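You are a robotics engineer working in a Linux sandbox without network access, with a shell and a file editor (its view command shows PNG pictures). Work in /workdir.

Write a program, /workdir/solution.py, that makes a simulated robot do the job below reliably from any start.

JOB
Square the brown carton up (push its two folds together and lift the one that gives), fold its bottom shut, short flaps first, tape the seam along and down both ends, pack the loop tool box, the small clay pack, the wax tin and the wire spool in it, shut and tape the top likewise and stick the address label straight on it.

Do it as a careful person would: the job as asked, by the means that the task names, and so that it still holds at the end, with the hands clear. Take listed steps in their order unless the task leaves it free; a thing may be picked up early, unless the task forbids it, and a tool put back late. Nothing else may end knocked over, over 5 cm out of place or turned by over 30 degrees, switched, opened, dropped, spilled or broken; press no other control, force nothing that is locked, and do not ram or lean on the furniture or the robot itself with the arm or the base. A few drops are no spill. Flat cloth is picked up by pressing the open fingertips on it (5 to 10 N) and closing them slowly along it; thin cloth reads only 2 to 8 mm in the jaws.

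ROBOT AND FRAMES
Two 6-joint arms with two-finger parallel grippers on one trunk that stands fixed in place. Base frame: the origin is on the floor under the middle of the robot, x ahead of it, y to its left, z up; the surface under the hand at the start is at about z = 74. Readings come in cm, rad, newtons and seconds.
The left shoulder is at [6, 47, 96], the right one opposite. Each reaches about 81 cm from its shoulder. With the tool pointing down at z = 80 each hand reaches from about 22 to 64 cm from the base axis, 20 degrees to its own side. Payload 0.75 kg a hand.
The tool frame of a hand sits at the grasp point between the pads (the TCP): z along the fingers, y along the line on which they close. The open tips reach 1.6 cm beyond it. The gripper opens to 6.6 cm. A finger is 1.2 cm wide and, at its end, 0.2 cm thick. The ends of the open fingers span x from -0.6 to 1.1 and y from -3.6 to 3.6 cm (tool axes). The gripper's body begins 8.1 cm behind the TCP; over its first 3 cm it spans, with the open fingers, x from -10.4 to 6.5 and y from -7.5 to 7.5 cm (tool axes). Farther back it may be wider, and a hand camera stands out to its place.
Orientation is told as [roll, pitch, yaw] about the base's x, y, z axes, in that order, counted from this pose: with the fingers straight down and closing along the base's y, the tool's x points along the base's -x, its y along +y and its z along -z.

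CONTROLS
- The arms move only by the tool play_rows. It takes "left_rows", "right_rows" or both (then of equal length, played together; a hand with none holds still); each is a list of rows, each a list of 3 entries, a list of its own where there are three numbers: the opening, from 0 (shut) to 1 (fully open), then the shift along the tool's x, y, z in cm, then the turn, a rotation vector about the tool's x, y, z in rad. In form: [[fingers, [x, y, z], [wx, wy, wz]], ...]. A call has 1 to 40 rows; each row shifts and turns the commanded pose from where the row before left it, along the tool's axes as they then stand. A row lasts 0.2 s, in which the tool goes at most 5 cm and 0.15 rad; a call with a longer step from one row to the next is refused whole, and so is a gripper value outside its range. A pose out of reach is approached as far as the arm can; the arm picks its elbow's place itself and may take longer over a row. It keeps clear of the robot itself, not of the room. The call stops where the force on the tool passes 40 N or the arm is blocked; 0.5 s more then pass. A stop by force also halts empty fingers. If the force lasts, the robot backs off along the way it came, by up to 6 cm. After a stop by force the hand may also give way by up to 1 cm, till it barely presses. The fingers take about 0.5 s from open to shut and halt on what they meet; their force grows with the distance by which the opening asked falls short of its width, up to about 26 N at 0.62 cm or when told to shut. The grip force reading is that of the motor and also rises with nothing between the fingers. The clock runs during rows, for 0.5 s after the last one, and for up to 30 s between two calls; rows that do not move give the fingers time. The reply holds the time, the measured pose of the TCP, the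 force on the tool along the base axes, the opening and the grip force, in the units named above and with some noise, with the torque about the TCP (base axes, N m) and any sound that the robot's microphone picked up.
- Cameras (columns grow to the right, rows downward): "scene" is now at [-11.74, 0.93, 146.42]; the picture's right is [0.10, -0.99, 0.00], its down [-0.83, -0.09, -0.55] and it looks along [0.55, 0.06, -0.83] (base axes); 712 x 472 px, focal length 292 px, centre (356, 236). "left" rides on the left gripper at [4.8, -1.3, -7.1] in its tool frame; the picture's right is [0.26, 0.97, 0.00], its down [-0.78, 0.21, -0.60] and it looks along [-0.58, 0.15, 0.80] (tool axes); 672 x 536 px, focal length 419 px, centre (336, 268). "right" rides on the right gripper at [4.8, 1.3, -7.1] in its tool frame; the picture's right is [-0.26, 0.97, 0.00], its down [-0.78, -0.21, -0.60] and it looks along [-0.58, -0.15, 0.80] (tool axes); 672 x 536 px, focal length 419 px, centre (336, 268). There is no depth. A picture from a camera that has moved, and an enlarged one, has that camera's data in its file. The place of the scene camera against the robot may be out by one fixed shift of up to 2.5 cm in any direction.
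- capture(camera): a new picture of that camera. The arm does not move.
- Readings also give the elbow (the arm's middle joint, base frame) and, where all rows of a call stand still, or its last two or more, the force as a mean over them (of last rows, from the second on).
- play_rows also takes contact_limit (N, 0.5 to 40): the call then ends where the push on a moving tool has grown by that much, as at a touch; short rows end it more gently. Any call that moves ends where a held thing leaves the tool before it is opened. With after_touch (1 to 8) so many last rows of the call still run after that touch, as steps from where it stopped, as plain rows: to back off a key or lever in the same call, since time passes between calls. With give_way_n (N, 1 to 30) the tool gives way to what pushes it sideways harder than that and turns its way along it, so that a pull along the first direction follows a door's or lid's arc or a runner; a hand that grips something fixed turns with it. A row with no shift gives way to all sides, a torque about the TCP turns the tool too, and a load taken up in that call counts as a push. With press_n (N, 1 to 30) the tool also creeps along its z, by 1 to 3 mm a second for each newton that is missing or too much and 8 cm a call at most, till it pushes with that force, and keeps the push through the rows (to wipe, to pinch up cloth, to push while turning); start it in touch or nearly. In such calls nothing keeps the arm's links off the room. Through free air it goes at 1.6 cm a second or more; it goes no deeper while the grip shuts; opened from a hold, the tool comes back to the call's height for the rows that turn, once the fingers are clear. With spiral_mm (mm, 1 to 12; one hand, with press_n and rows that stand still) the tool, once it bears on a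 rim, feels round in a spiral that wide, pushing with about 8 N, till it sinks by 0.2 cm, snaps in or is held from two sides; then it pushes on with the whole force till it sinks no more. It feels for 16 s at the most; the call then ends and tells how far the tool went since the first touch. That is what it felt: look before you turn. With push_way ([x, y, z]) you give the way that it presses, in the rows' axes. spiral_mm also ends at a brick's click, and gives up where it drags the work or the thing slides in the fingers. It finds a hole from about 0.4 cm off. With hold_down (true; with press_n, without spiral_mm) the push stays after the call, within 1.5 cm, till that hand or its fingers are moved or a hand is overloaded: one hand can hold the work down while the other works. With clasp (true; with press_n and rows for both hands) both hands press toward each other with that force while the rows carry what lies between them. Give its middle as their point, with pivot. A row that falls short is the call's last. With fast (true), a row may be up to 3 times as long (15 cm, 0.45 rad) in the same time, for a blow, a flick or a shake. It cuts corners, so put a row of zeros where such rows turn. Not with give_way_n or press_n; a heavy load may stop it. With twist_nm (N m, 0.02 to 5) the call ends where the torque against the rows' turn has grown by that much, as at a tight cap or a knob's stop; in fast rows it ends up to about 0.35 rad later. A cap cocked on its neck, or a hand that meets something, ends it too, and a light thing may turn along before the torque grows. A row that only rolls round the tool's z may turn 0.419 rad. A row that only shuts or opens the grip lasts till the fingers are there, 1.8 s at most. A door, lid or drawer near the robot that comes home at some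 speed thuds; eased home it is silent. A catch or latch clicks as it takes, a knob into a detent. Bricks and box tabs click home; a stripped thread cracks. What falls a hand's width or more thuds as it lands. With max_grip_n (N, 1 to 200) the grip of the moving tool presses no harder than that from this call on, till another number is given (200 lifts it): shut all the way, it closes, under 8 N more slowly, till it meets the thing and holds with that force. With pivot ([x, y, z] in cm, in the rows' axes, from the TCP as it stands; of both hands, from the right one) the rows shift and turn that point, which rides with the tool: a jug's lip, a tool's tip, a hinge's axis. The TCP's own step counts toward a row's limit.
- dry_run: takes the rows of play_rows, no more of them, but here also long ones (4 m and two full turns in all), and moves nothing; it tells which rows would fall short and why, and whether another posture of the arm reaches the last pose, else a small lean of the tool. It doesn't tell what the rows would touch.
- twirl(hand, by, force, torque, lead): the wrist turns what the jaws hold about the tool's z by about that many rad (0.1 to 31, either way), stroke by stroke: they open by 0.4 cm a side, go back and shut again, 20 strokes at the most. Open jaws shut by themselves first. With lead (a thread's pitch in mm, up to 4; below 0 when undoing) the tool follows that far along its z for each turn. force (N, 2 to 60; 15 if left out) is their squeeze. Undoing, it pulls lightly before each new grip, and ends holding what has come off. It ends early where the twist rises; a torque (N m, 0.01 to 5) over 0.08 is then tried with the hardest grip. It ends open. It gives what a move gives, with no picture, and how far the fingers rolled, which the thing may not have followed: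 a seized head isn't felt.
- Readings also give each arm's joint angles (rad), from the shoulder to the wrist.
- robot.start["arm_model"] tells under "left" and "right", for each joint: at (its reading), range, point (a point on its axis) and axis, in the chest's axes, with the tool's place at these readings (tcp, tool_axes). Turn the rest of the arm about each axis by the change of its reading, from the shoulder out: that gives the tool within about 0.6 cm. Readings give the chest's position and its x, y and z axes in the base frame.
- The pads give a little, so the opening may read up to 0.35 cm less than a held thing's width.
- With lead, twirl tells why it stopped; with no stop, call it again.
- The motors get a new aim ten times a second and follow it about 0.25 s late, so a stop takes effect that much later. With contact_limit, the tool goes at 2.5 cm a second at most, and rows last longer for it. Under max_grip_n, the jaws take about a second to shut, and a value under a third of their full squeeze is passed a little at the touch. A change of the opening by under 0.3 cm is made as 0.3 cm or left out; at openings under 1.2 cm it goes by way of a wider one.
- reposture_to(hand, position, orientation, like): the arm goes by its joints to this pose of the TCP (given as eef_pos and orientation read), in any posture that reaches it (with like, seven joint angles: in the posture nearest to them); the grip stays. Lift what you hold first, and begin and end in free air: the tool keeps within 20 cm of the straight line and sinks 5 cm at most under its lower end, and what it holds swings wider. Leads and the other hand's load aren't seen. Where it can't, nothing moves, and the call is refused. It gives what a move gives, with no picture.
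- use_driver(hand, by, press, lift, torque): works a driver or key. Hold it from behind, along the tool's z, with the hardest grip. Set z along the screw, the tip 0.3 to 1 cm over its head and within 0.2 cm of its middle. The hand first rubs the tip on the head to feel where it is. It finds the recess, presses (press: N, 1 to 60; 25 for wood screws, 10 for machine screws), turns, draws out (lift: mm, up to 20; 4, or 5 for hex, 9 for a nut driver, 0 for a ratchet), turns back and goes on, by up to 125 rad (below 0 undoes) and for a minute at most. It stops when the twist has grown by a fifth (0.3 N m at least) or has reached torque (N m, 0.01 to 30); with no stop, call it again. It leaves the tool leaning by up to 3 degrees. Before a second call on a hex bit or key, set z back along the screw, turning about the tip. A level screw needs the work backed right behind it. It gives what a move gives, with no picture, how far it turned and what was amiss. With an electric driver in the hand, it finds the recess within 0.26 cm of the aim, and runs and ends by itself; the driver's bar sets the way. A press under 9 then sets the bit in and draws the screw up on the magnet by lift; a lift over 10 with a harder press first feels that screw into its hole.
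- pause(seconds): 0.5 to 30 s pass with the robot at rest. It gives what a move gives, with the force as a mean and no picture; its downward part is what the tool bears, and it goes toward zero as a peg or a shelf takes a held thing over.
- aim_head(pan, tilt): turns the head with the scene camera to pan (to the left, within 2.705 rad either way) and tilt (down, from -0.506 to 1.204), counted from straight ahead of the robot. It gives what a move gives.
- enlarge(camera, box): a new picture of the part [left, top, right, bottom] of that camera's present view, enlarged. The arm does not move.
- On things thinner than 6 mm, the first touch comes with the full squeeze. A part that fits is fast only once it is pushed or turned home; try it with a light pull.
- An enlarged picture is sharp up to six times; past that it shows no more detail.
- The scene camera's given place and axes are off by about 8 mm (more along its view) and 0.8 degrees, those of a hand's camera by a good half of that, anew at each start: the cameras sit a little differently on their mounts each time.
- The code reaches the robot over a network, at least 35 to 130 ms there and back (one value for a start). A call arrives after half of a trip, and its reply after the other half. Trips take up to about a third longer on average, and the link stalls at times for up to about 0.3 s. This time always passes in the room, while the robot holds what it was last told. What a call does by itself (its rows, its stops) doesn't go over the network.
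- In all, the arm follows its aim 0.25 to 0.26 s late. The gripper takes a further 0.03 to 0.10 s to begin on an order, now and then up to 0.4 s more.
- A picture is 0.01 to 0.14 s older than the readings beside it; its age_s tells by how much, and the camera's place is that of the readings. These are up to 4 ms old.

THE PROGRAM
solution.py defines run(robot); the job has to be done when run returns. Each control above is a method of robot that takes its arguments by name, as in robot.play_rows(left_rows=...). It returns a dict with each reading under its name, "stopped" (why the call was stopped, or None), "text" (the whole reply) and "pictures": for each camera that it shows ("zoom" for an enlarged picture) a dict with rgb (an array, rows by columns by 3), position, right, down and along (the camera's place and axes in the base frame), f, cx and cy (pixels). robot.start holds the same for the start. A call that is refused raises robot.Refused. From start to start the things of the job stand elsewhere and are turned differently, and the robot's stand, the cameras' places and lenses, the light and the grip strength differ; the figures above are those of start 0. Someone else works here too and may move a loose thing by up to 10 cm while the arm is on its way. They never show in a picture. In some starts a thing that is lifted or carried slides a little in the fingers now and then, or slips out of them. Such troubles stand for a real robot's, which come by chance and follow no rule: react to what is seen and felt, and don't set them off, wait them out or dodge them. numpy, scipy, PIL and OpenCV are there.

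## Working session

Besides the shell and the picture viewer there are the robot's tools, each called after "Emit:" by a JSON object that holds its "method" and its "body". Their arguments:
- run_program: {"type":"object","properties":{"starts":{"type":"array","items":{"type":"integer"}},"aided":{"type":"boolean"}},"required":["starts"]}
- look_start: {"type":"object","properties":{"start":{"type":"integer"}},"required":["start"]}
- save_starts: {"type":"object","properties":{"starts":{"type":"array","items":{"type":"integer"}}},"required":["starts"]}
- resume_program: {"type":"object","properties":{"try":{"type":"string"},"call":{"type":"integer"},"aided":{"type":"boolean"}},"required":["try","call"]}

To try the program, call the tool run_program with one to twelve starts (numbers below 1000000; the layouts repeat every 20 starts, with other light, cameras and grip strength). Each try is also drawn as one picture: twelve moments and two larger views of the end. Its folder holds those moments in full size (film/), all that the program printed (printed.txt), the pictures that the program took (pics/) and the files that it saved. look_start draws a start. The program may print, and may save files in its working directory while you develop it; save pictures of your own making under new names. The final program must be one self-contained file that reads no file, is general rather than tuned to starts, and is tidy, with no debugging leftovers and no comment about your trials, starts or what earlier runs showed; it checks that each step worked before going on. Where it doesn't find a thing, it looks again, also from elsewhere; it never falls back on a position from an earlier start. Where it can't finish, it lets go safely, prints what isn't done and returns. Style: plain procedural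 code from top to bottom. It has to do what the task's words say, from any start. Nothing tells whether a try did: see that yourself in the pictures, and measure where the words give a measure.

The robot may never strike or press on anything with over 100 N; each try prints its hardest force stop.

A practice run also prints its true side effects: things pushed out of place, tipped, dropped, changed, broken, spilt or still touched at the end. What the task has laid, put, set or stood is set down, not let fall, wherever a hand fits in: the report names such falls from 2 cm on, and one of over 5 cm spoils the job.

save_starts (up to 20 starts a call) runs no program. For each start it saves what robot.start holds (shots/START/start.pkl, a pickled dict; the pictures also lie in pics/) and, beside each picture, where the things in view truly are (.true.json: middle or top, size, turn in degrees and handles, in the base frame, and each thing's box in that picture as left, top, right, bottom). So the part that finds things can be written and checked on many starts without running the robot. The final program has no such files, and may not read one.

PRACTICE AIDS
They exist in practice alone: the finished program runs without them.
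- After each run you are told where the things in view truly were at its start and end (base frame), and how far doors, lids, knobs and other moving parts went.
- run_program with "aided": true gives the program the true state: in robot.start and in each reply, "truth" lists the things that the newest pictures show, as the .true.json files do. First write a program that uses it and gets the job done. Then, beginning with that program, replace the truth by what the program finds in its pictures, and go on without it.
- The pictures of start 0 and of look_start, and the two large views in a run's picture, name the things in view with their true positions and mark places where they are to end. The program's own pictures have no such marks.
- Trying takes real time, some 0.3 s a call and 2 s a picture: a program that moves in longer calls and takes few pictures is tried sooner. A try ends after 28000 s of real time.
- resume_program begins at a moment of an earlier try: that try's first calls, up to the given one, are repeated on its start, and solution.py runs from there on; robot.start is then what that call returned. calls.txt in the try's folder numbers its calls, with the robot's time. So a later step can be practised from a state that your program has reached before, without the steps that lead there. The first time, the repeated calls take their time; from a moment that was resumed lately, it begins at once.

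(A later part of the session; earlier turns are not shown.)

```bash
cd /workdir && cat dev/back.py dev/hooks.py dev/dbg.py; cat lg.sh see.sh ed.py
```

```text
from front import *

ALL_FLAPS = (NEAR, FAR, LEFT_END, RIGHT_END)


# ---------------------------------------------------------------- shutting an end

def pinch_long_flaps(robot, along, *hands):
    for _ in range(3):
        park(robot, *hands)
        box = look_at_carton(robot, *ALL_FLAPS)
        for hand in hands:
            pinch_long_flap(robot, hand, box, along, S['carton'][LONG_FLAP[hand]])
        if all([pinches(hand) for hand in hands]):
            return box
        for hand in hands:
            let_go(robot, hand)
    raise Failure('the long flaps could not be gripped')


def flare(robot, place, angle):
    """Brings the carton to a place and bends its long flaps outward; the left hand keeps its hold."""
    bend_long_flaps(robot, pinch_long_flaps(robot, 4.5, *HANDS), box_at(place), 4.5, angle)
    let_go(robot, 'right')


def fold_short_flaps(robot):
    for _ in range(3):
        if S['stance'] == 'on bottom' and S['carton'][[NEAR, FAR]].max() < -8:
            box = pinch_long_flaps(robot, 4.5, 'left')
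        else:
            flare(robot, S['station'], -28)
            box = box_at(S['station'])
        fold_short_flap(robot, 'right', box)
        let_go(robot, 'left')
        park(robot, 'left')
        S['carton'][RIGHT_END] = 150
        box = look_at_carton(robot)
        fold_short_flap(robot, 'left', box)
        release_short_flaps(robot, box)
        park(robot, *HANDS)
        S['carton'][LEFT_END:] = 85
        look_at_carton(robot, *ALL_FLAPS)
        if S['carton'][LEFT_END:].min() > 76:
            return
    raise Failure('the short flaps would not stay down')


def fold_long_flaps(robot):
    """Shuts the long flaps and leaves the left hand holding them down."""
    for _ in range(3):
        if S['carton'][[NEAR, FAR]].min() < 14:
            bend_long_flaps(robot, pinch_long_flaps(robot, 6.5, *HANDS), box_at(S['station']), 6.5, 50)
            for hand in HANDS:
                let_go(robot, hand)
            park(robot, *HANDS)
        press_long_flaps(robot, look_at_carton(robot, NEAR, FAR))
        park(robot, *HANDS)
        S['carton'][[NEAR, FAR]] = 52
        box = look_at_carton(robot, NEAR, FAR)
        if S['carton'][[NEAR, FAR]].min() > 38:
            hold_seam(robot, box)
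            DEBUG(robot, 'held', 'left')
            S['carton'][NEAR:] = 90
            look_at_carton(robot)
            return
    raise Failure('the long flaps would not shut')


# ---------------------------------------------------------------- taping

def gun_grip():
    return vec(*S['gun'][:2], TABLE + 2.3), S['gun'][2]


def fetch_gun(robot):
    for _ in range(5):
        known, (handle, yaw) = S['gun'], gun_grip()
        S['right']['grip'] = 0.8
        swing(robot, 'right', handle + 15 * UP - rz(yaw) @ vec(8, 0, 0), rz(yaw) @ DOWN)
        note(robot.pause(seconds=0.5))
        if not find_gun(take(robot, 'right'), S['things']['roll'][:2], 12):
            park(robot, 'right')
            look_for(robot, 'tape gun', find_gun, [(*S['things']['roll'][:2], 14), (50, -45, 24)])
        elif np.linalg.norm((S['gun'] - known)[:2]) < 1.5:
            take_gun(robot, *gun_grip())
            DEBUG(robot, 'width', 'right')
            return
    raise Failure('the tape gun could not be picked up')


def tape_seam(robot):
    fetch_gun(robot)
    box = box_at(S['carton'])
    tape_first_half(robot, box)
    press(robot, 'left', 0 * UP)
    shift(robot, 'left', 9 * UP + 5 * box[1])
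    hold_far_flap(robot, box)
    tape_second_half(robot, box)
    press(robot, 'left', 0 * UP)
    shift(robot, 'left', 8 * UP + box[2])
    park(robot, 'left')
    return_gun(robot, *gun_grip())
    park(robot, 'right')
    look_at_carton(robot, NEAR, FAR)


# ---------------------------------------------------------------- turning over and packing

def turn_over(robot):
    """Rolls the carton from its open flaps onto its side and on to its taped bottom."""
    for _ in range(5):
        lying = S['stance'] == 'lying'
        place = beyond(S['carton'], 3.9 * lying)
        quarter_turn(robot, place, rz(place[2]) @ LEFT, 90 * lying)
        park(robot, *HANDS)
        shot, fits = close_up(robot, vec(*place[:2], TABLE + 9), 24), []
        for stance, ahead, flaps in (('on flaps', 0, 90), ('lying', -3.9, 90), ('on bottom', 0, 0)):
            state, edges, brown = fit_carton(shot, vec(*beyond(place, ahead), 0, *[flaps] * 4), stance, (X, Y, YAW))
            fits.append((edges + 0.3 * brown, stance, state))
            DEBUG(robot, 'note', stance, 100 * edges, 100 * brown)
        _, S['stance'], S['carton'] = max(fits, key=first)
        look_at_carton(robot)
        if S['stance'] == 'on bottom':
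            return
    raise Failure('the carton could not be turned over')


PACKING = {'loop tool box': (3.2, 0, 14), 'clay pack': (-3.2, 0, -14), 'wire spool': (3.2, 2.6, 10), 'wax tin': (-3.2, 3.3, -10)}


def put_in(robot, name, box):
    """Sets a held item down in the middle of the carton, where the short flaps will not sweep; tells whether it got there."""
    (c, u, w), (aside, level, tilt), (offset, facing) = box, PACKING[name], in_hand(vec(0, 0, 0), *USUAL)

    def holding(along, height, share):
        R = turn(-np.radians(tilt * share) * u) @ axes(UP, x=u)
        floor = TABLE + 0.9 + level + share * ITEMS[name][0][1] / 2 * abs(cos_sin(tilt)[1])
        return vec(*c[:2], floor + height * (17.5 - level)) + along * u + aside * share * w + R @ (offset - TABLE * UP), R @ facing

    shift(robot, 'left', 10 * UP)
    path = [holding(*key) for key in through([(20, 1, 0), (10, 1, 0), (3, 1, 0), (0.5, 0.6, 0.3), (0, 0.35, 0.9), (0, 0.12, 1)], 4)]
    if swing(robot, 'left', *holding(22, 1, 0)) or play(robot, {'left': path}):
        return False
    settle(robot, 'left')
    DEBUG(robot, 'over', 'left')
    move(robot, 'left', *holding(0, 0, 1), step=0.5)
    DEBUG(robot, 'down', 'left')
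    held = holds_item(name)
    release(robot, name)
    withdraw(robot, 'left', 3, 0)
    play(robot, {'left': path[-6:3:-1]})
    DEBUG(robot, 'packed', name)
    return held


def pack(robot):
    flare(robot, packing_station(), -55)
    let_go(robot, 'left')
    for name in PACKING:
        for _ in range(4):
            park(robot, *HANDS)
            box = look_at_carton(robot, *ALL_FLAPS)
            look_for_item(robot, name)
            if pick(robot, name, [USUAL]) is None:
                shift_item(robot, name)
            elif put_in(robot, name, box):
                del S['things'][name]
                break
        else:
            raise Failure(f'the {name} could not be packed')


# ---------------------------------------------------------------- the label

def label_carton(robot):
    box = look_at_carton(robot)
    look_for(robot, 'label', find_label, [(*S['things']['label'][:2], 12), (48, 20, 24)])
    x, y, yaw = S['things']['label'][:3]
    middle = vec(x, y, TABLE + LABEL[3])
    swing(robot, 'left', middle + 13 * UP - rz(yaw) @ vec(11, 0, 0), rz(yaw) @ DOWN)
    note(robot.pause(seconds=0.5))
    find_label(take(robot, 'left'), middle, 12)
    x, y, yaw = S['things']['label'][:3]
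    take_label(robot, vec(x, y, TABLE + LABEL[3]), yaw)
    stick_label(robot, box)
    park(robot, *HANDS)
    look_at_carton(robot)
from dbg import *
import vision,job,front,back
from back import *
N={'loop tool box':'loop tool box','clay pack':'small clay pack','wire spool':'wire spool','wax tin':'wax tin','label':'address label','gun':'red tape gun'}
CNT=[0]; RB=[None]
def save(shot,tag,draw):
    CNT[0]+=1; keep({k:v for k,v in shot.items() if k!='colours'},f'{RB[0].n:04d}_{tag}'.replace(' ','')); im=shot['rgb'][:,:,::-1].copy(); draw(im)
    os.makedirs('o',exist_ok=True); cv2.imwrite(f'o/{RB[0].n:04d}_{tag}.jpg'.replace(' ',''),im)
def DEBUG(robot,tag,*a,**k):
    if not isinstance(tag,str): tag=str(np.round(tag,1))
    if tag=='item':
        name,q,shot=a; base=name.replace(' there',''); t=S['things'].get('handle' if base=='gun' else base); tr=T.get(N[base])
        log(f'[{RB[0].n}]',name,f'{q:.2f}',t and vec(*t[:3]).round(1),tr and t and ('err',(vec(*t[:2])-tr['centre'][:2]).round(1),round((t[2]-tr['yaw']+45)%90-45)))
        if 'tool' in shot or q<.6: save(shot,name,lambda im:t and cv2.polylines(im,[cv2.convexHull(project(shot,solid(t,7.5*(base=='label'))).astype(np.int32))],True,(255,255,0)))
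    elif tag=='carton':
        s,e,b,shot=a; d={''.join(w[0] for w in n[13:].replace(' flap','').split()):round(t['now']) for n,t in T.items() if 'now' in t and 'carton' in n}
        log(f'[{RB[0].n}] carton',s.round(1),f'{e:.2f} {b:.2f}',' '.join(f'{k}{v}' for k,v in d.items() if k[1]!='w' or k=='lw'))
        save(shot,'carton',lambda im:[cv2.circle(im,(int(u),int(v)),1,(255,255,0),-1) for u,v in carton_edges(shot,carton_panels(s,S.get('stance','lying')))[0]])
    elif tag in('grasp','goal','note'): log(f'[{RB[0].n}]',tag,*[np.round(x,1) if not isinstance(x,str) else x for x in a])
    elif tag=='packed': sh=take(robot,'left'); save(sh,'packed',lambda im:0); log('packed',a[0],T.get(N[a[0]],{}).get('centre'))
    elif tag=='width': log('width',width(a[0]))
    elif k.get('quiet'): pass
    else: st(f'[{RB[0].n}] {tag}',*a) if a else None
vision.DEBUG=job.DEBUG=front.DEBUG=back.DEBUG=DEBUG
def staged(*fs):
    def wrap(f):
        def g(robot): RB[0]=robot; f(robot)
        g.__name__=f.__name__; return g
    return [wrap(f) for f in fs]
def shorts(r): fold_short_flaps(r)
def longs(r): fold_long_flaps(r)
def tape(r): tape_seam(r)
def shorts2(r): fold_short_flaps(r)
def longs2(r): fold_long_flaps(r)
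def tape2(r): tape_seam(r)
ALL=[survey,plan_room,clear_room,square_up,stand_up,shorts,longs,tape,turn_over,pack,shorts2,longs2,tape2,label_carton]
import pickle,json,os,sys,traceback
import numpy as np
from vision import *
np.set_printoptions(precision=2,suppress=True,linewidth=200)
class Counter:
    def __init__(s,robot,n=0): s._r=robot; s.n=n; s.start=robot.start; s.Refused=robot.Refused
    def __getattr__(s,name):
        f=getattr(s._r,name)
        def g(**k):
            s.n+=1
            r=f(**k)
            if 'truth' in r: T.clear(); T.update({t['name']:t for t in r['truth']}); TT.update(T)
            if r.get('stopped'): log(f'  [{s.n}] STOP',r['stopped'][:150])
            extra=[l for l in r['text'].split('\n') if l and not l.startswith(('left_','right_','time_s','chest','head pan','right joints','left joints','stopped','stops so','taken')) and 'times; it has' not in l and 'the force is the mean' not in l]
            if extra and name!='dry_run': log(f'  [{s.n}] TEXT',extra)
            return r
        return g
T={}; TT={}; REC=[]
_log=[None]
def log(*a):
    if _log[0] is None: _log[0]=open('log.txt','w')
    print(*a,file=_log[0],flush=True)
def st(tag,*hands):
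    for h in hands or HANDS:
        REC.append((tag,h,S[h]['sent'],read_joints(h),force(h),np.array(S['read'][h+'_wrist_torque']),S[h]['way'].copy())); pickle.dump(REC,open('rec.pkl','wb'))
        p,R=pose(h); a=S[h]['aim']
        log(tag,h[0],'tip',tip(h).round(1),'e',(p-a[0]).round(1),'er',np.degrees(rotvec(R@a[1].T)).round(0),'F',force(h).round(0),'w',width(h),'q',joints(h).round(1))
def snap(robot,tag,P=None,h=25,cam='scene'):
    p=close_up(robot,np.array(P,float),h) if cam=='scene' and P is not None else take(robot,cam)
    keep(p,f'{robot.n:04d}_{tag}')
    return p
def keep(p,name):
    os.makedirs('s',exist_ok=True)
    cv2.imwrite(f's/{name}.png',p['rgb'][:,:,::-1]); pickle.dump(({k:v for k,v in p.items() if k!='rgb'},dict(T)),open(f's/{name}.pkl','wb'))
def fetch(f):
    p,t=pickle.load(open(f[:-4]+'.pkl','rb')); p['rgb']=cv2.imread(f)[:,:,::-1].copy(); p['T']=t; return p
def angles(tag):
    d={''.join(w[0] for w in n[13:].replace(' flap','').split()):t['now'] for n,t in T.items() if 'now' in t and 'carton' in n}
    c=T.get('brown carton')
    log(tag,' '.join(f'{k}={d[k]:.0f}' for k in sorted(d,key=lambda k:k[::-1])), (c['centre'],c['yaw']) if c else '')
def drive(robot,stages):
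    resumed=robot.start.get('time_s',1)!=0
    if resumed:
        src,name=open('/workdir/resume.txt').read().split()[:2]
        n,state,t,tt=pickle.load(open(f'/workdir/runs/{src}/ck_{name}.pkl','rb'))
        robot=Counter(robot,n); S.clear(); S.update(state); [(S[h].setdefault('carrying',False),S[h].setdefault('contact',TIP),S[h].setdefault('strain',np.zeros(6)),S[h].setdefault('push',np.zeros(3)),S[h].setdefault('goal',(*S[h]['sent'],S[h]['grip']))) for h in HANDS]; T.update(t); TT.update(tt)
        names=[s.__name__ for s in stages]
        stages=stages[names.index(name)+1:]
    else:
        robot=Counter(robot); begin(robot); T.update({t['name']:t for t in robot.start.get('truth',[])}); TT.update(T)
    try:
        for s in stages:
            s(robot)
            pickle.dump((robot.n,S,T,TT),open(f'ck_{s.__name__}.pkl','wb'))
            log('== done',s.__name__,'call',robot.n,'t',S['read']['time_s'])
    except Exception:
        log(traceback.format_exc()); print('EXC',traceback.format_exc()[-300:])
#!/bin/bash
# lg.sh [run glob] [grep -v pattern] : compact log
d=$(ls -d /workdir/runs/${1:-*} | sort -V | tail -1); echo $d
grep -v "^ *File\|~~~\|^Traceback\|^    \|held thing left${2:+\\|$2}" $d/log.txt | sed 's/  */ /g; s/ q \[.*//; s/ er \[[^]]*\]//; s/array//g' | cut -c1-${CUT:-150} | awk '/heard/{printf "%s", $0; next}1' | sed "s/ TEXT \['heard://g; s/'\]//g" | tail -${TAIL:-200}
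#!/bin/bash
# see.sh [run glob] [cols] [scale] [pic glob] : log + montage
d=$(ls -d /workdir/runs/${1:-*} | sort -V | tail -1); echo $d; cat $d/log.txt | sed 's/  */ /g; s/np.float64//g; s/array//g; s/ q \[.*//' | cut -c1-${CUT:-170} | tail -${TAIL:-70}
[ -n "$2" ] && rm -f /workdir/v/a.png && python3 /workdir/mont.py /workdir/v/a.png $2 ${3:-0.5} $d/o/${4:-*}.jpg
exit 0
def sub(f,a,b,n=1):
    f='/workdir/dev/'+f+'.py'; s=open(f).read(); assert s.count(a)==n,(f,a,s.count(a)); open(f,'w').write(s.replace(a,b))
def redef(f,name,text):
    import re
    f='/workdir/dev/'+f+'.py'; s=open(f).read(); a=s.index('\ndef '+name+'(')+1
    m=re.compile(r'\n\n\n(?=\S)').search(s,a); b=m.start()+1 if m else len(s)
    t=text.strip('\n')
    open(f,'w').write(s[:a]+t+'\n'+s[b:] if t else s[:a]+s[b+2:])
```

```bash
cd /workdir && cat solution.py; ls runs | tail -12; cat dev/fake.py; nproc; free -g
```

```text
import sys; sys.path.insert(0,'/workdir/dev')
from hooks import *
def press2(robot, box, F, mode):
    c, u, w = box
    def arc(hand, angle, push):
        k, (cos, sin) = SIDE[hand], cos_sin(angle)
        r = np.interp(angle, [0, 90], [6.2, 5.2])
        point = c - k * (HALF_WIDTH - r * sin + cos) * w + (r * cos + 0.6 * sin) * UP
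        R = leaning(k * u, 40, -k*u) if mode=='A' else leaning(k * rz(11) @ u, mode - 5 * k, -w)
        return *at(point, R), AJAR, push * (k * cos * w - sin * UP)
    keys=through([(8, 0), (45, 3), (70, 4.5), (92, 5),(92,F)], 8)
    log(mode,[round(ease(h,[arc(h,*k) for k in keys]),2) for h in HANDS])
    for hand in HANDS: approach(robot, hand, *arc(hand, 8, 0)[:3], 6 * UP - 3 * SIDE[hand] * w)
    play(robot, {hand: [arc(hand, *key) for key in keys] for hand in HANDS})
    st('pressed'); note(robot.pause(seconds=6))
    save(take(robot,'right'),'p',lambda im:0); save(close_up(robot,c,14),'p',lambda im:0)
    play(robot, {hand: [arc(hand, *key) for key in through([(92, F), (60, 0), (30, 0)])] for hand in HANDS})
    save(take(robot,'right'),'r',lambda im:0); save(close_up(robot,c,14),'r',lambda im:0)
    for hand in HANDS: withdraw(robot, hand, 5, 4)
    park(robot,*HANDS)
def longs(robot):
    bend_long_flaps(robot, pinch_long_flaps(robot, 6.5, *HANDS), box_at(S['station']), 6.5, 50)
    for hand in HANDS: let_go(robot, hand)
    park(robot, *HANDS)
    for F,mode in ((5,'A'),(15,'A'),(22,'A'),(15,28),(15,45)):
        press2(robot,look_at_carton(robot, NEAR, FAR),F,mode)
    look_at_carton(robot, NEAR, FAR)
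def run(robot): drive(robot,staged(shorts,longs))
097_start10
097_start3
097_start6
098_start6
099_start6
100_start6
101_start6
102_start0
102_start10
102_start3
102_start6
103_start6
import sys; sys.path.insert(0,'/workdir/dev')
import motion,job,numpy as np
from job import *
np.set_printoptions(precision=2,suppress=True,linewidth=200)
W={}
def why(q):
    o={f'lo{i}':q[i]-Q_LOW[i] for i in range(6)}|{f'hi{i}':Q_HIGH[i]-q[i] for i in range(6)}|{'reach':q[2]-.45,'sing':abs(q[4])-.15,'bent':2-q[4]}
    k=min(o,key=o.get); return o[k],k
def fplay(robot,paths,**o):
    for h,path in paths.items():
        for pt in path:
            a=S[h]; a.update(zip(('aim','grip','push'),(pt[:2],*pt[2:]))); q=ik(h,*pt[:2],np.sign(a['q'][4])); s=why(q)
            if np.abs(q-a['q']).max()>1: s=min(s,(-1,'spin'))
            a['q']=q; W[h]=min(W.get(h,(9,'')),s)
def fswing(robot,h,p,R): S[h].update(aim=(p,R),q=ik(h,p,R,np.sign(S[h]['q'][4]))); fplay(robot,{h:[(p,R)]})
def frebend(robot,h,p,R,f): S[h].update(aim=(p,R),q=ik(h,p,R,f))
class Rb:
    def pause(s,**k): return {}
for m in (motion,job):
    m.play=fplay; m.swing=fswing; m.rebend=frebend; m.settle=lambda *a,**k:None; m.pose=lambda h:S[h]['aim']; m.width=lambda h:2.2
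def reset():
    S.clear(); S['read']={}
    for h in HANDS: S[h]=dict(aim=(PARK[h],DOWN),q=ik(h,PARK[h],DOWN),grip=1,push=np.zeros(3),trim=0)
def trial(f):
    reset(); W.clear(); f(Rb()); return min((v[0],h[0]+v[1]) for h,v in W.items())
def box(x,y,t,z): u=rz(t)@LEFT; return vec(x,y,z),u,np.cross(u,UP)
def steps(x,y,t):
    out={}
    for z in (91.2,83.8):
        b=box(x,y,t,z); e='B' if z>90 else 'T'
        def flare(r):
            for h in HANDS: pinch_long_flap(r,h,b,4.5,0)
            bend_long_flaps(r,b,b,4.5,0,-28)
        def shorts(r):
            for h in HANDS: fold_short_flap(r,h,b)
        def bend(r):
            for h in HANDS: pinch_long_flap(r,h,b,6.5,-15)
            bend_long_flaps(r,b,b,6.5,-15,50)
        def t1(r): fswing(r,'right',*roller_pose(b,-2,-5.5,-32,-90)[:2]); tape_first_half(r,b)
        def t2(r): S.update(drift=np.zeros(3),handle=2.2); fswing(r,'right',*roller_pose(b,9,0,10)[:2]); tape_second_half(r,b)
        for n,f in dict(flare=flare,shorts=shorts,bend=bend,press=lambda r:press_long_flaps(r,b),seam=lambda r:hold_seam(r,b),far=lambda r:hold_far_flap(r,b),t1=t1,t2=t2).items(): out[e+n]=trial(f)
    out['flip']=trial(lambda r:(quarter_turn(r,b[0],b[1],0),quarter_turn(r,b[0],b[1],90)))
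    def lab(r): frebend(r,'left',PARK['left'],DOWN,-1); stick_label(r,b)
    out['label']=trial(lab)
    return out
if __name__=='__main__':
    for st in eval(sys.argv[1]): print(st,' '.join(f'{k}:{v[1]}{v[0]:.2f}' for k,v in steps(*st).items() if v[0]<.1))
2
               total        used        free      shared  buff/cache   available
Mem:               3           0           3           0           0           3
Swap:              0           0           0
```

```bash
cd /workdir && for s in 10 0; do CUT=130 TAIL=110 ./lg.sh "102_start$s" 'there\|width\|grasp\|err'; done
```

```text
/workdir/runs/102_start10
[247] pressed l tip [ 30.8 -11.1 91.7] e [-0.4 -0.3 0.1] F [-2. 0. 8.] w 0.66
[247] pressed r tip [ 36.2 -10.1 91.8] e [ 0.2 -0.1 0.1] F [ 4. -1. 8.] w 0.65
[254] carton [ 33.6 -10.4 9.7 -0.8 48.5 50. 93.5 94. ] 0.66 0.97 rb95
[260] held l tip [32.5 -4.6 91.7] e [-0.1 -0.1 -0.1] F [ 2. -4. 18.] w 4.28
[261] carton [ 33.8 -10.5 10.1 -0.4 90. 90. 90. 90. ] 0.53 0.91 lb94 lw89 fb90 bb91 rb95 lt0 ft2 bt0
== done longs call 261 t 598.8
[264] gun 0.65 [ 34.7 -45.7 5.6] None
 [277] rip, rip [279] rip [280] rip [281] rip [282] rip [283] rip [291] rip [292] rip [294] rip [295] rip [296] rip [300] rip, rip [301] rip [302] STOP stopped in row 6 (right hand): the arm was blocked; the commanded pose is now the measured one
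 [306] STOP stopped in row 11 (right hand): the arm was blocked; the commanded pose is now the measured one
 [306] rip, rip [307] snap[312] carton [32.1 5.3 9.9 -0.4 83.5 42. 90. 90. ] 0.56 1.00 
[313] carton [32.1 5.3 9.9 -0.6 83. 42. 90. 90. ] 0.61 1.00 
== done tape call 313 t 701.8
[322] 0 l tip [32.9 17.5 86.7] e [ 0. 0.2 -0.2] F [-5. 19. 2.] w 0.88
[322] 0 r tip [37. -5.4 87.2] e [ 0.2 -0.2 0.3] F [ -2. -21. 3.] w 6.58
[323] 45 l tip [29.1 16.7 91.2] e [-0. 0.1 -0.4] F [ 3. 10. -0.] w 0.88
[323] 45 r tip [32.8 -6.1 91.4] e [-0.2 -0.3 -0.2] F [ 7. -11. -4.] w 6.58
[324] 90 l tip [25.9 16.3 84.3] e [-0. 0.2 -0.3] F [-1. 13. 3.] w 0.88
[324] 90 r tip [29.8 -6.6 84.9] e [-0.1 -0.1 0.3] F [ -1. -19. 5.] w 6.58
[325] 90 l tip [25.6 18.4 84.4] e [ 0. 0.1 -0.2] F [ 4. -4. -4.] w 0.88
[325] 90 r tip [29.9 -8.6 84.6] e [-0.4 0. -0. ] F [ 2. 3. -5.] w 6.56
[329] note on flaps 54.2 98.8
[329] note lying 63.8 99.8
[329] note on bottom 37.6 98.6
[330] carton [28.8 4.6 9.1 -0.8 90. 90. 90. 90. ] 0.62 1.00 
[337] 0 l tip [29.8 16.8 84.5] e [ 0.1 0.2 -0.2] F [-5. 21. 2.] w 0.88
[337] 0 r tip [33.9 -6.1 84.8] e [ 0.5 -0.1 0.1] F [ 1. -19. 3.] w 6.6
[338] 45 l tip [28.1 16.5 87.4] e [-0. 0.1 -0.5] F [ 3. 11. -2.] w 0.88
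[338] 45 r tip [31.9 -6.4 87.6] e [ 0.1 -0.2 -0.3] F [ 5. -11. -3.] w 6.6
[339] 90 l tip [28. 16.5 81.4] e [-0.1 0.1 -0.2] F [-2. 14. 3.] w 0.88
[339] 90 r tip [31.7 -6.4 81.7] e [ 0. -0.2 0.1] F [ -2. -18. 7.] w 6.6
[340] 90 l tip [27.7 18.4 81.4] e [-0. -0.1 -0.2] F [ 3. -3. -4.] w 0.88
[340] 90 r tip [31.9 -8.4 81.4] e [-0.1 0. -0.2] F [ 2. 2. -5.] w 6.56
[344] note on flaps 59.6 98.0
[344] note lying 53.6 98.2
[344] note on bottom 64.8 98.5
[345] carton [33.2 5.2 8. 0.6 0. 0. 0. 0. ] 0.65 0.99 
== done turn_over call 345 t 783.8
[348] carton [33.1 5.3 8.2 1.3 0.5 -2. -1. -1. ] 0.64 0.99 
[360] bent l tip [20.8 -5.3 86.6] e [1.6 0.3 0.4] F [8. 0. 6.] w 3.42
[360] bent r tip [47. -8.2 86.2] e [-0.8 1. 0. ] F [-17. -4. 4.] w 3.42
[369] carton [ 32.8 -7.2 13.8 1.1 -21. -30. 0.5 -3.5] 0.64 0.99 rt-2
[389] over l tip [35.9 -6.6 78.1] e [ 0.2 0.1 -0.2] F [ 2. -5. -3.] w 3.69
[390] down l tip [36.1 -6.6 76.5] e [0.4 0.1 0.2] F [-2. 1. 2.] w 3.69
packed loop tool box [36.6, -6.2, 76.0]
[397] carton [ 32.8 -7.2 13.8 0.9 -21. -30. 1. -4. ] 0.63 0.86 rt-2
[416] over l tip [29.7 -8.3 78.4] e [-0.2 -0.2 0. ] F [-0. 2. -3.] w 4.49
[417] down l tip [29.7 -8.3 76.4] e [-0.2 -0.2 0.1] F [-1. 5. -0.] w 4.49
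packed clay pack [30.1, -8.0, 76.3]
[424] carton [ 32.8 -7.2 13.8 1.1 -21. -30. 1. -4. ] 0.62 0.82 rt-2
[441] over l tip [35.8 -6.7 80.5] e [-0. 0. -0.1] F [ 0. -2. 0.] w 4.23
[442] down l tip [35.8 -6.7 78.8] e [ 0. -0. 0.] F [ 1. -2. 0.] w 4.23
packed wire spool [36.4, -6.5, 78.8]
[449] carton [ 32.9 -7.2 13.4 1.7 -20. -29.5 0. -3.5] 0.60 0.80 rt-2
[462] over l tip [30. -8.1 81.2] e [-0. 0. -0.] F [ 0. -2. 2.] w 4.91
[463] down l tip [29.9 -8. 79.3] e [-0.1 0.1 -0.2] F [-1. 1. 1.] w 4.91
packed wax tin [30.2, -7.8, 79.2]
== done pack call 467 t 1014.5
[469] carton [ 32.7 -7.2 14. 1.1 -21.5 -29.5 0.5 -4. ] 0.62 0.81 rt-2
[480] 2 r tip [ 30.6 -19. 87.3] e [ 0.2 -0.4 0.3] F [-2. -9. -0.] w 6.51
[481] 4 r tip [ 30.2 -16.6 82.5] e [0.2 0.3 0.8] F [-5. -2. 4.] w 6.6
[482] 6 r tip [ 30.7 -17.2 81.3] e [0.4 0.8 1.2] F [2. 6. 8.] w 4.27
[484] 7 r tip [ 30.4 -18.8 81. ] e [ 0. -0.3 0.6] F [ 3. 8. -0.] w 1.41
[488] carton [ 32.2 -7.9 13.1 1.5 -21.5 -29.5 0.5 150. ] 0.59 0.77 rt154 rb90 bt-21 bb90 fb90 ft-26 lb90
[492] 2 l tip [26.8 2. 86.9] e [ 0.1 0.2 -0.1] F [-4. 10. 1.] w 6.48
[493] 4 l tip [27.4 -0.4 82.3] e [ 0.3 -0.3 0.6] F [-2. 7. 3.] w 6.6
[494] 6 l tip [27. 0.5 80.5] e [ 0.1 -0.5 0.4] F [ 4. -11. 0.] w 4.32
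[497] 7 l tip [26.9 1.7 80.3] e [ 0.2 0.1 -0.2] F [ 2. -5. -4.] w 1.17
[502] carton [ 32.2 -8.2 12.7 0.9 -21. -31. 92. 86.5] 0.67 0.86 
== done shorts2 call 502 t 1107.0
[505] carton [ 32.3 -8.2 12.5 1.1 -20.5 -30. 93.5 87. ] 0.68 0.86 
[515] bent l tip [27.9 -5.1 87.2] e [-0.3 -0.3 0.5] F [-8. 7. 3.] w 0.32
[515] bent r tip [ 39.1 -16.1 86.9] e [ 0.2 -0.2 0.2] F [4. 3. 6.] w 0.27
[524] carton [ 33.5 -10.6 10.6 1.7 24. 21. 93.5 87. ] 0.64 0.92 
[531] pressed l tip [ 31.1 -11.3 84.5] e [-0.1 -0.2 0.2] F [-0. -1. 7.] w 0.58
[531] pressed r tip [ 35.9 -10.2 84.7] e [0.1 0. 0.5] F [ 0. -2. 7.] w 0.82
[538] carton [ 33.6 -10.6 10.6 2.1 52.5 50. 93.5 87. ] 0.68 0.95 
[544] held l tip [32.4 -4.8 84.3] e [-0.1 -0. -0.1] F [ 2. -5. 14.] w 4.3
[545] carton [ 33.6 -10.5 11.4 1.1 90. 90. 90. 90. ] 0.56 0.90 lt94 lw89 ft90 bt90 lb90 fb90 bb90 rt91
== done longs2 call 545 t 1216.0
[548] gun 0.65 [ 36.6 -44.3 6. ] None
[551] gun 0.67 [ 36.7 -44.2 6.8] None
 [565] rip, rip [567] rip [568] rip [571] STOP stopped in row 3 (right hand): the arm was blocked; the commanded pose is now the measured one
 [589] snap [590] rip, snap[600] carton [30.1 8. 12.1 1.1 90.5 88.5 90. 90. ] 0.48 0.99 
[601] carton [30.1 8.2 11.8 2.4 92.5 94.5 90. 90. ] 0.66 0.99 
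== done tape2 call 601 t 1323.7
[602] carton [30.1 8.2 11.8 2.1 92.5 94.5 90. 90. ] 0.61 0.99 
 [609] STOP stopped in row 3 (left hand): the force on the tool passed its limit at 43 N (the readings are from after the stop); t
[609] before l tip [49.2 21.5 88.9] e [0. 0. 0.] F [ 2. -2. -2.] w 2.35
 [611] STOP stopped in row 2 (left hand): the force on the tool passed its limit at 45 N (the readings are from after the stop); t
[611] at l tip [51.4 21.1 82.9] e [0. 0. 0.] F [-9. 3. 8.] w 2.19
[612] shut l tip [51.5 21. 82.8] e [ 0.1 -0. -0.1] F [-0. 0. -4.] w 0.0
[613] 1 l tip [52.4 21.3 84.1] e [ 0.1 -0.1 0.4] F [-2. 1. -4.] w 0.0
[614] 2 l tip [53. 21.4 86.3] e [ 0.1 -0. 0.4] F [-1. 0. -4.] w 0.0
[615] 3 l tip [53.7 21.4 88.5] e [ 0.2 -0. 0.4] F [-0. 1. -4.] w 0.0
[616] off l tip [53.7 21.4 93.7] e [ 0.3 -0. 0.5] F [ 4. -3. -4.] w 0.0
[627] pinned l tip [26. 11.7 85.2] e [-0.2 0. -0.1] F [ 1. -2. -5.] w 0.0
[627] pinned r tip [28. 3.4 84.1] e [ 0.1 -0.1 -0.2] F [ 1. 4. 10.] w 0.82
[628] out l tip [24.8 18.3 89.9] e [ 0. -0.1 -0.1] F [ 3. -3. -4.] w 1.29
[630] held l tip [32.1 17.3 84.3] e [-0. -0. -0.1] F [ 3. -3. 13.] w 0.59
[631] 0 r tip [27.3 6. 84.2] e [ 0. -0.1 -0.1] F [1. 0. 4.] w 0.82
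[632] 4 r tip [26.7 9. 84.2] e [-0. -0.1 -0.1] F [1. 0. 5.] w 0.83
[633] 8 r tip [25.9 12.4 84.5] e [-0.1 -0. 0.2] F [0. 1. 2.] w 0.82
[634] 12 r tip [27.8 2.8 84.2] e [-0.2 0.1 -0.1] F [2. 8. 2.] w 0.82
[635] 16 r tip [25.9 12.4 84.4] e [-0.1 -0.1 0.1] F [-0. -0. 2.] w 4.59
[636] 20 r tip [27.8 2.8 84.1] e [-0.2 0.1 -0.2] F [3. 7. 1.] w 4.59
[637] 24 r tip [28.2 2.7 84.4] e [0.1 0. 0.1] F [ 2. 4. -2.] w 4.59
 [640] rip [642] thud, thud[645] carton [75.7 49.5 5. 7.3 92.5 94.5 90. 90. ] 0.05 0.66 
[646] carton [73.3 41. 33.5 6.9 92.5 94.5 90. 90. ] 0.18 0.13 
motion.Failure: the carton is not as it should be

/workdir/runs/102_start0
[70] gun 0.66 [ 39.5 -40.6 5.4] None
== done survey call 72 t 141.7
[72] goal flat [ 47.1 -9.8 -109.2] [ 37.5 -12. -80. ] 4.3
== done plan_room call 72 t 141.7
[81] goal clay pack [33.3 29.6 0. ]
== done clear_room call 93 t 189.2
[94] goal flat is [ 47.1 -9.8 -109.2]
[99] dragged r tip [ 37.3 -12.7 75.1] e [-0.3 0.3 0.2] F [-2. 5. 15.] w 6.58
[102] goal flat is [ 37.9 -11.7 -88.6]
[109] dragged r tip [ 37.4 -12.8 75.1] e [-0.3 0.1 0.2] F [-11. -4. 19.] w 6.61
[112] goal flat is [ 37.8 -11.8 -82.5]
[120] squeezed l tip [35.4 6.5 74.1] e [ 0. -0.1 0.2] F [-5. 30. -0.] w 4.98
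[120] squeezed r tip [ 40.6 -31.4 74. ] e [ 0.4 -0.7 0.1] F [ 4. -30. -2.] w 5.01
[121] lifted l tip [35.5 6.5 74.1] e [ 0.1 -0.1 0.2] F [ 0. 11. 12.] w 4.98
[121] lifted r tip [ 40.4 -28.5 82.4] e [ 0.4 -0.5 0.4] F [ -2. -19. 7.] w 5.01
[122] upright l tip [35.5 6.8 74.3] e [ 0.2 -0.1 0.1] F [-2. 6. 5.] w 4.98
[122] upright r tip [ 38.3 -14.1 87. ] e [ 0.4 -0.8 -0.3] F [ -4. -13. -0.] w 5.01
[126] back r tip [ 38.9 -22.2 87.1] e [-0.2 -0. -0.5] F [ 5. 6. -0.] w 5.01
[130] carton [ 36.9 -3.9 9. -18.5 0. 0. 0. 0. ] 0.00 0.00 
[135] pressed r tip [36.5 2.5 85.2] e [ 0.6 -0.1 1.9] F [ -5. -12. 13.] w 5.04
[140] carton [36.5 -2. 8.8 -2.1 0. 0. 0. 0. ] 0.00 0.00 
== done square_up call 140 t 320.0
[141] carton [36.4 -1.8 8.3 -2.9 0. 0. 0. 0. ] 0.63 0.98 
[153] carton [ 36.4 -12.6 16.5 -1.6 -0.5 -0.5 0. 0. ] 0.60 0.98 rb0 fb0
== done stand_up call 153 t 349.6
[156] carton [ 36.4 -12.6 15.9 -1.2 -1.5 -1.5 -1.5 -72.5] 0.56 0.95 rb0 fb0
[170] bent l tip [23.5 -7.7 95.2] e [ 0.4 0.1 -0. ] F [2. 1. 1.] w 0.28
[170] bent r tip [ 44.4 -13.2 95.7] e [ 0.4 -0.3 0.5] F [-4. -4. 13.] w 0.25
[180] 2 r tip [ 30.9 -22. 94.5] e [ 0.3 -0.2 0. ] F [-2. -7. 0.] w 6.47
[181] 4 r tip [ 30.4 -19.7 89.5] e [0.1 0.3 0.4] F [1. 2. 5.] w 6.61
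[182] 6 r tip [ 30.5 -19.8 88.8] e [-0. 1.3 1.2] F [-1. 10. 21.] w 4.26
[184] 7 r tip [ 30.5 -21.2 88.4] e [-0.1 0.4 0.6] F [ 2. 5. -0.] w 1.23
[188] carton [ 33.6 -10.2 13.2 -1.9 -11.2 -11.2 -1.5 150. ] 0.58 0.97 rb159 fb-11 rt0 ft0 bb-11 bt1 lw88
[193] 2 l tip [28. -0.3 94.6] e [-0. 0.2 0.2] F [-3. 10. -1.] w 6.55
[194] 4 l tip [28.2 -2.6 89.9] e [-0.2 -0.3 0.8] F [-3. 5. 1.] w 6.61
[195] 6 l tip [28.1 -1.6 88.3] e [-0.1 -0.4 0.8] F [ 4. -10. 2.] w 4.12
[197] 7 l tip [28.1 -0.6 88. ] e [0.1 0.1 0.1] F [ 4. -7. 2.] w 1.48
[202] carton [ 33.8 -9.9 14.4 -1.9 -11. -12. 85. 92.5] 0.66 0.97 rb97
== done shorts call 202 t 461.6
[205] carton [ 33.8 -9.9 13.6 -1.5 -10. -13. 87. 94. ] 0.66 0.97 rb97
[219] bent l tip [28.1 -4.9 94.6] e [-0. -0.1 0.5] F [-6. 4. 1.] w 0.31
[219] bent r tip [ 38.9 -15.9 94.6] e [0. 0. 0.5] F [2. 0. 5.] w 0.31
[228] carton [ 33.5 -10.5 11.6 -0.6 23.5 22. 87. 94. ] 0.66 0.98 rb97
[239] pressed l tip [ 30.6 -11.2 91.9] e [-0.5 -0.2 0.2] F [-3. 1. 6.] w 0.81
[239] pressed r tip [ 36.1 -10.2 91.7] e [ 0.2 -0.2 0.1] F [4. 0. 8.] w 0.62
[246] carton [ 33.3 -10.7 11.4 -0.6 49.5 50.5 87. 94. ] 0.66 0.96 rb97
[252] held l tip [32.1 -4.9 91.6] e [-0. -0.1 -0.2] F [-1. 2. 15.] w 4.34
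[253] carton [ 33.3 -10.6 11.9 -1.1 90. 90. 90. 90. ] 0.54 0.90 lb93 lw89 fb90 bb91 rb97 lt1 ft1 bt0
== done longs call 253 t 574.6
[256] gun 0.68 [ 39.6 -40.6 4.2] None
 [269] rip, rip [271] rip [272] rip [273] rip [274] rip [275] rip [285] rip [287] rip [288] rip [289] rip [290] rip [296] snap[306] carton [ 35.8 -13.6 24.5 -1.1 27.5 90. 90. 90. ] 0.60 0.99 rb97 fb90
== done tape call 306 t 681.6
 [313] STOP stopped in row 2 (right hand): the force on the tool passed its limit at 48 N (the readings are from after the stop); 
[314] 0 l tip [33.6 -1.9 86.9] e [ 0.1 -0. -0. ] F [-4. 12. 3.] w 0.7
[314] 0 r tip [ 43.9 -22.6 89.5] e [0.9 0.1 2.6] F [ 13. -14. 13.] w 6.58
[315] 45 l tip [29.7 -3.2 90.8] e [-0.3 0.2 -0.8] F [-4. 10. -2.] w 0.7
[315] 45 r tip [ 39.7 -24. 92.3] e [0.2 0.2 0.7] F [ 11. -10. -1.] w 6.55
 [316] TEXT ["left hand out of reach, approached as far as the arm can: row 10 (row 10: the arm can't take that pose from this pos
[318] 90 l tip [26.7 -4. 85.5] e [ 0. 0. -0.] F [-1. 1. 1.] w 0.7
[318] 90 r tip [ 36.9 -24.9 87.3] e [0. 0. 0.] F [1. 0. 5.] w 6.61
[319] 90 l tip [25.3 -2.1 83.4] e [-0.9 0.6 -1.1] F [ 4. -5. -3.] w 0.7
[319] 90 r tip [ 37.4 -27.5 84.6] e [-0.2 -0. -0.1] F [-4. 1. 3.] w 6.58
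 [320] TEXT ["left hand out of reach, approached as far as the arm can: row 3 (row 3: the arm can't take that pose from this postu
[325] note on flaps 57.1 98.9
[325] note lying 40.2 94.5
[325] note on bottom 45.9 97.8
[326] carton [ 31.9 -15. 25.4 0. 90. 90. 90. 90. ] 0.58 0.99 rb97 fb90
 [329] TEXT ["left hand out of reach, approached as far as the arm can: row 5 (row 5: the arm can't take that pose from this postu
 [333] STOP stopped in row 2 (right hand): the force on the tool passed its limit at 71 N (the readings are from after the stop); 
[334] 0 l tip [28.9 -2.9 87.3] e [-0.5 0.2 0.4] F [-3. 8. -1.] w 0.7
[334] 0 r tip [ 39.6 -23.5 88.6] e [0.4 0.4 1.7] F [ 2. -10. 8.] w 6.58
 [335] TEXT ['left hand out of reach, approached as far as the arm can: row 1 (row 1: joint 6 at its end (1 is at the shoulder); s
[337] 45 l tip [28.8 -2.9 86.9] e [-0. -0. -0.] F [ 0. -0. 2.] w 0.7
[337] 45 r tip [ 39.5 -23.4 88.6] e [0. 0. 0.] F [ 1. -1. 7.] w 6.58
[338] 90 l tip [22.9 -6.2 84.6] e [-0.2 0. -0.1] F [-5. 11. 2.] w 0.7
[338] 90 r tip [ 33.3 -26.9 85.3] e [ 0.3 -0.1 0.6] F [ 2. -12. 15.] w 6.58
[339] 90 l tip [22.2 -4.2 84.5] e [ 0. -0. -0.2] F [ 2. -5. -3.] w 0.7
[339] 90 r tip [ 33.8 -28.7 85.2] e [-0. 0.2 0.6] F [-6. 3. 13.] w 6.58
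[344] note on flaps 57.0 95.7
[344] note lying 33.2 93.2
[344] note on bottom 38.3 94.4
[345] carton [ 29.8 -16.2 26.4 0. 90. 90. 90. 90. ] 0.57 0.96 rb96 fb90
 [354] STOP stopped in row 2 (right hand): the force on the tool passed its limit at 49 N (the readings are from after the stop); 
[355] 0 l tip [27.1 -4.8 87.9] e [ 0. -0.3 1. ] F [-11. 24. 4.] w 0.7
[355] 0 r tip [ 37.9 -25.3 88. ] e [ 0.7 -0.3 1.2] F [ 11. -21. 3.] w 6.58
[356] 45 l tip [24.6 -6.1 92.6] e [0.8 0.1 0.9] F [-8. 22. 1.] w 0.7
[356] 45 r tip [ 34.3 -27. 92. ] e [ 0.5 -0.4 0.4] F [ 14. -18. -5.] w 6.58
 [357] STOP stopped in row 11 (right hand): the force on the tool passed its limit at 41 N (the readings are from after the stop);
[357] 90 l tip [20.9 -8. 88.3] e [0. 0. 0.] F [-0. 1. -1.] w 0.7
[357] 90 r tip [ 33. -28.7 88.4] e [0. 0. 0.] F [ 1. -0. -2.] w 6.58
[358] 90 l tip [20.1 -6.2 86.3] e [ 0.3 -0.5 1.6] F [ 2. -6. -3.] w 0.7
[358] 90 r tip [ 32.3 -29.9 85.7] e [0.4 0.1 1. ] F [-5. 1. 5.] w 6.58
[362] note on flaps 33.9 99.1
[362] note lying 34.5 99.3
[362] note on bottom 30.2 98.4
[363] carton [ 29.1 -19.4 27.9 -11.6 90. 90. 90. 90. ] 0.28 0.98 rb96 bb90 fb90
[364] carton [ 28.7 -19.1 27.1 -10.7 90. 90. 90. 90. ] 0.32 0.98 bb90 fb90
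motion.Failure: the carton is not as it should be
```

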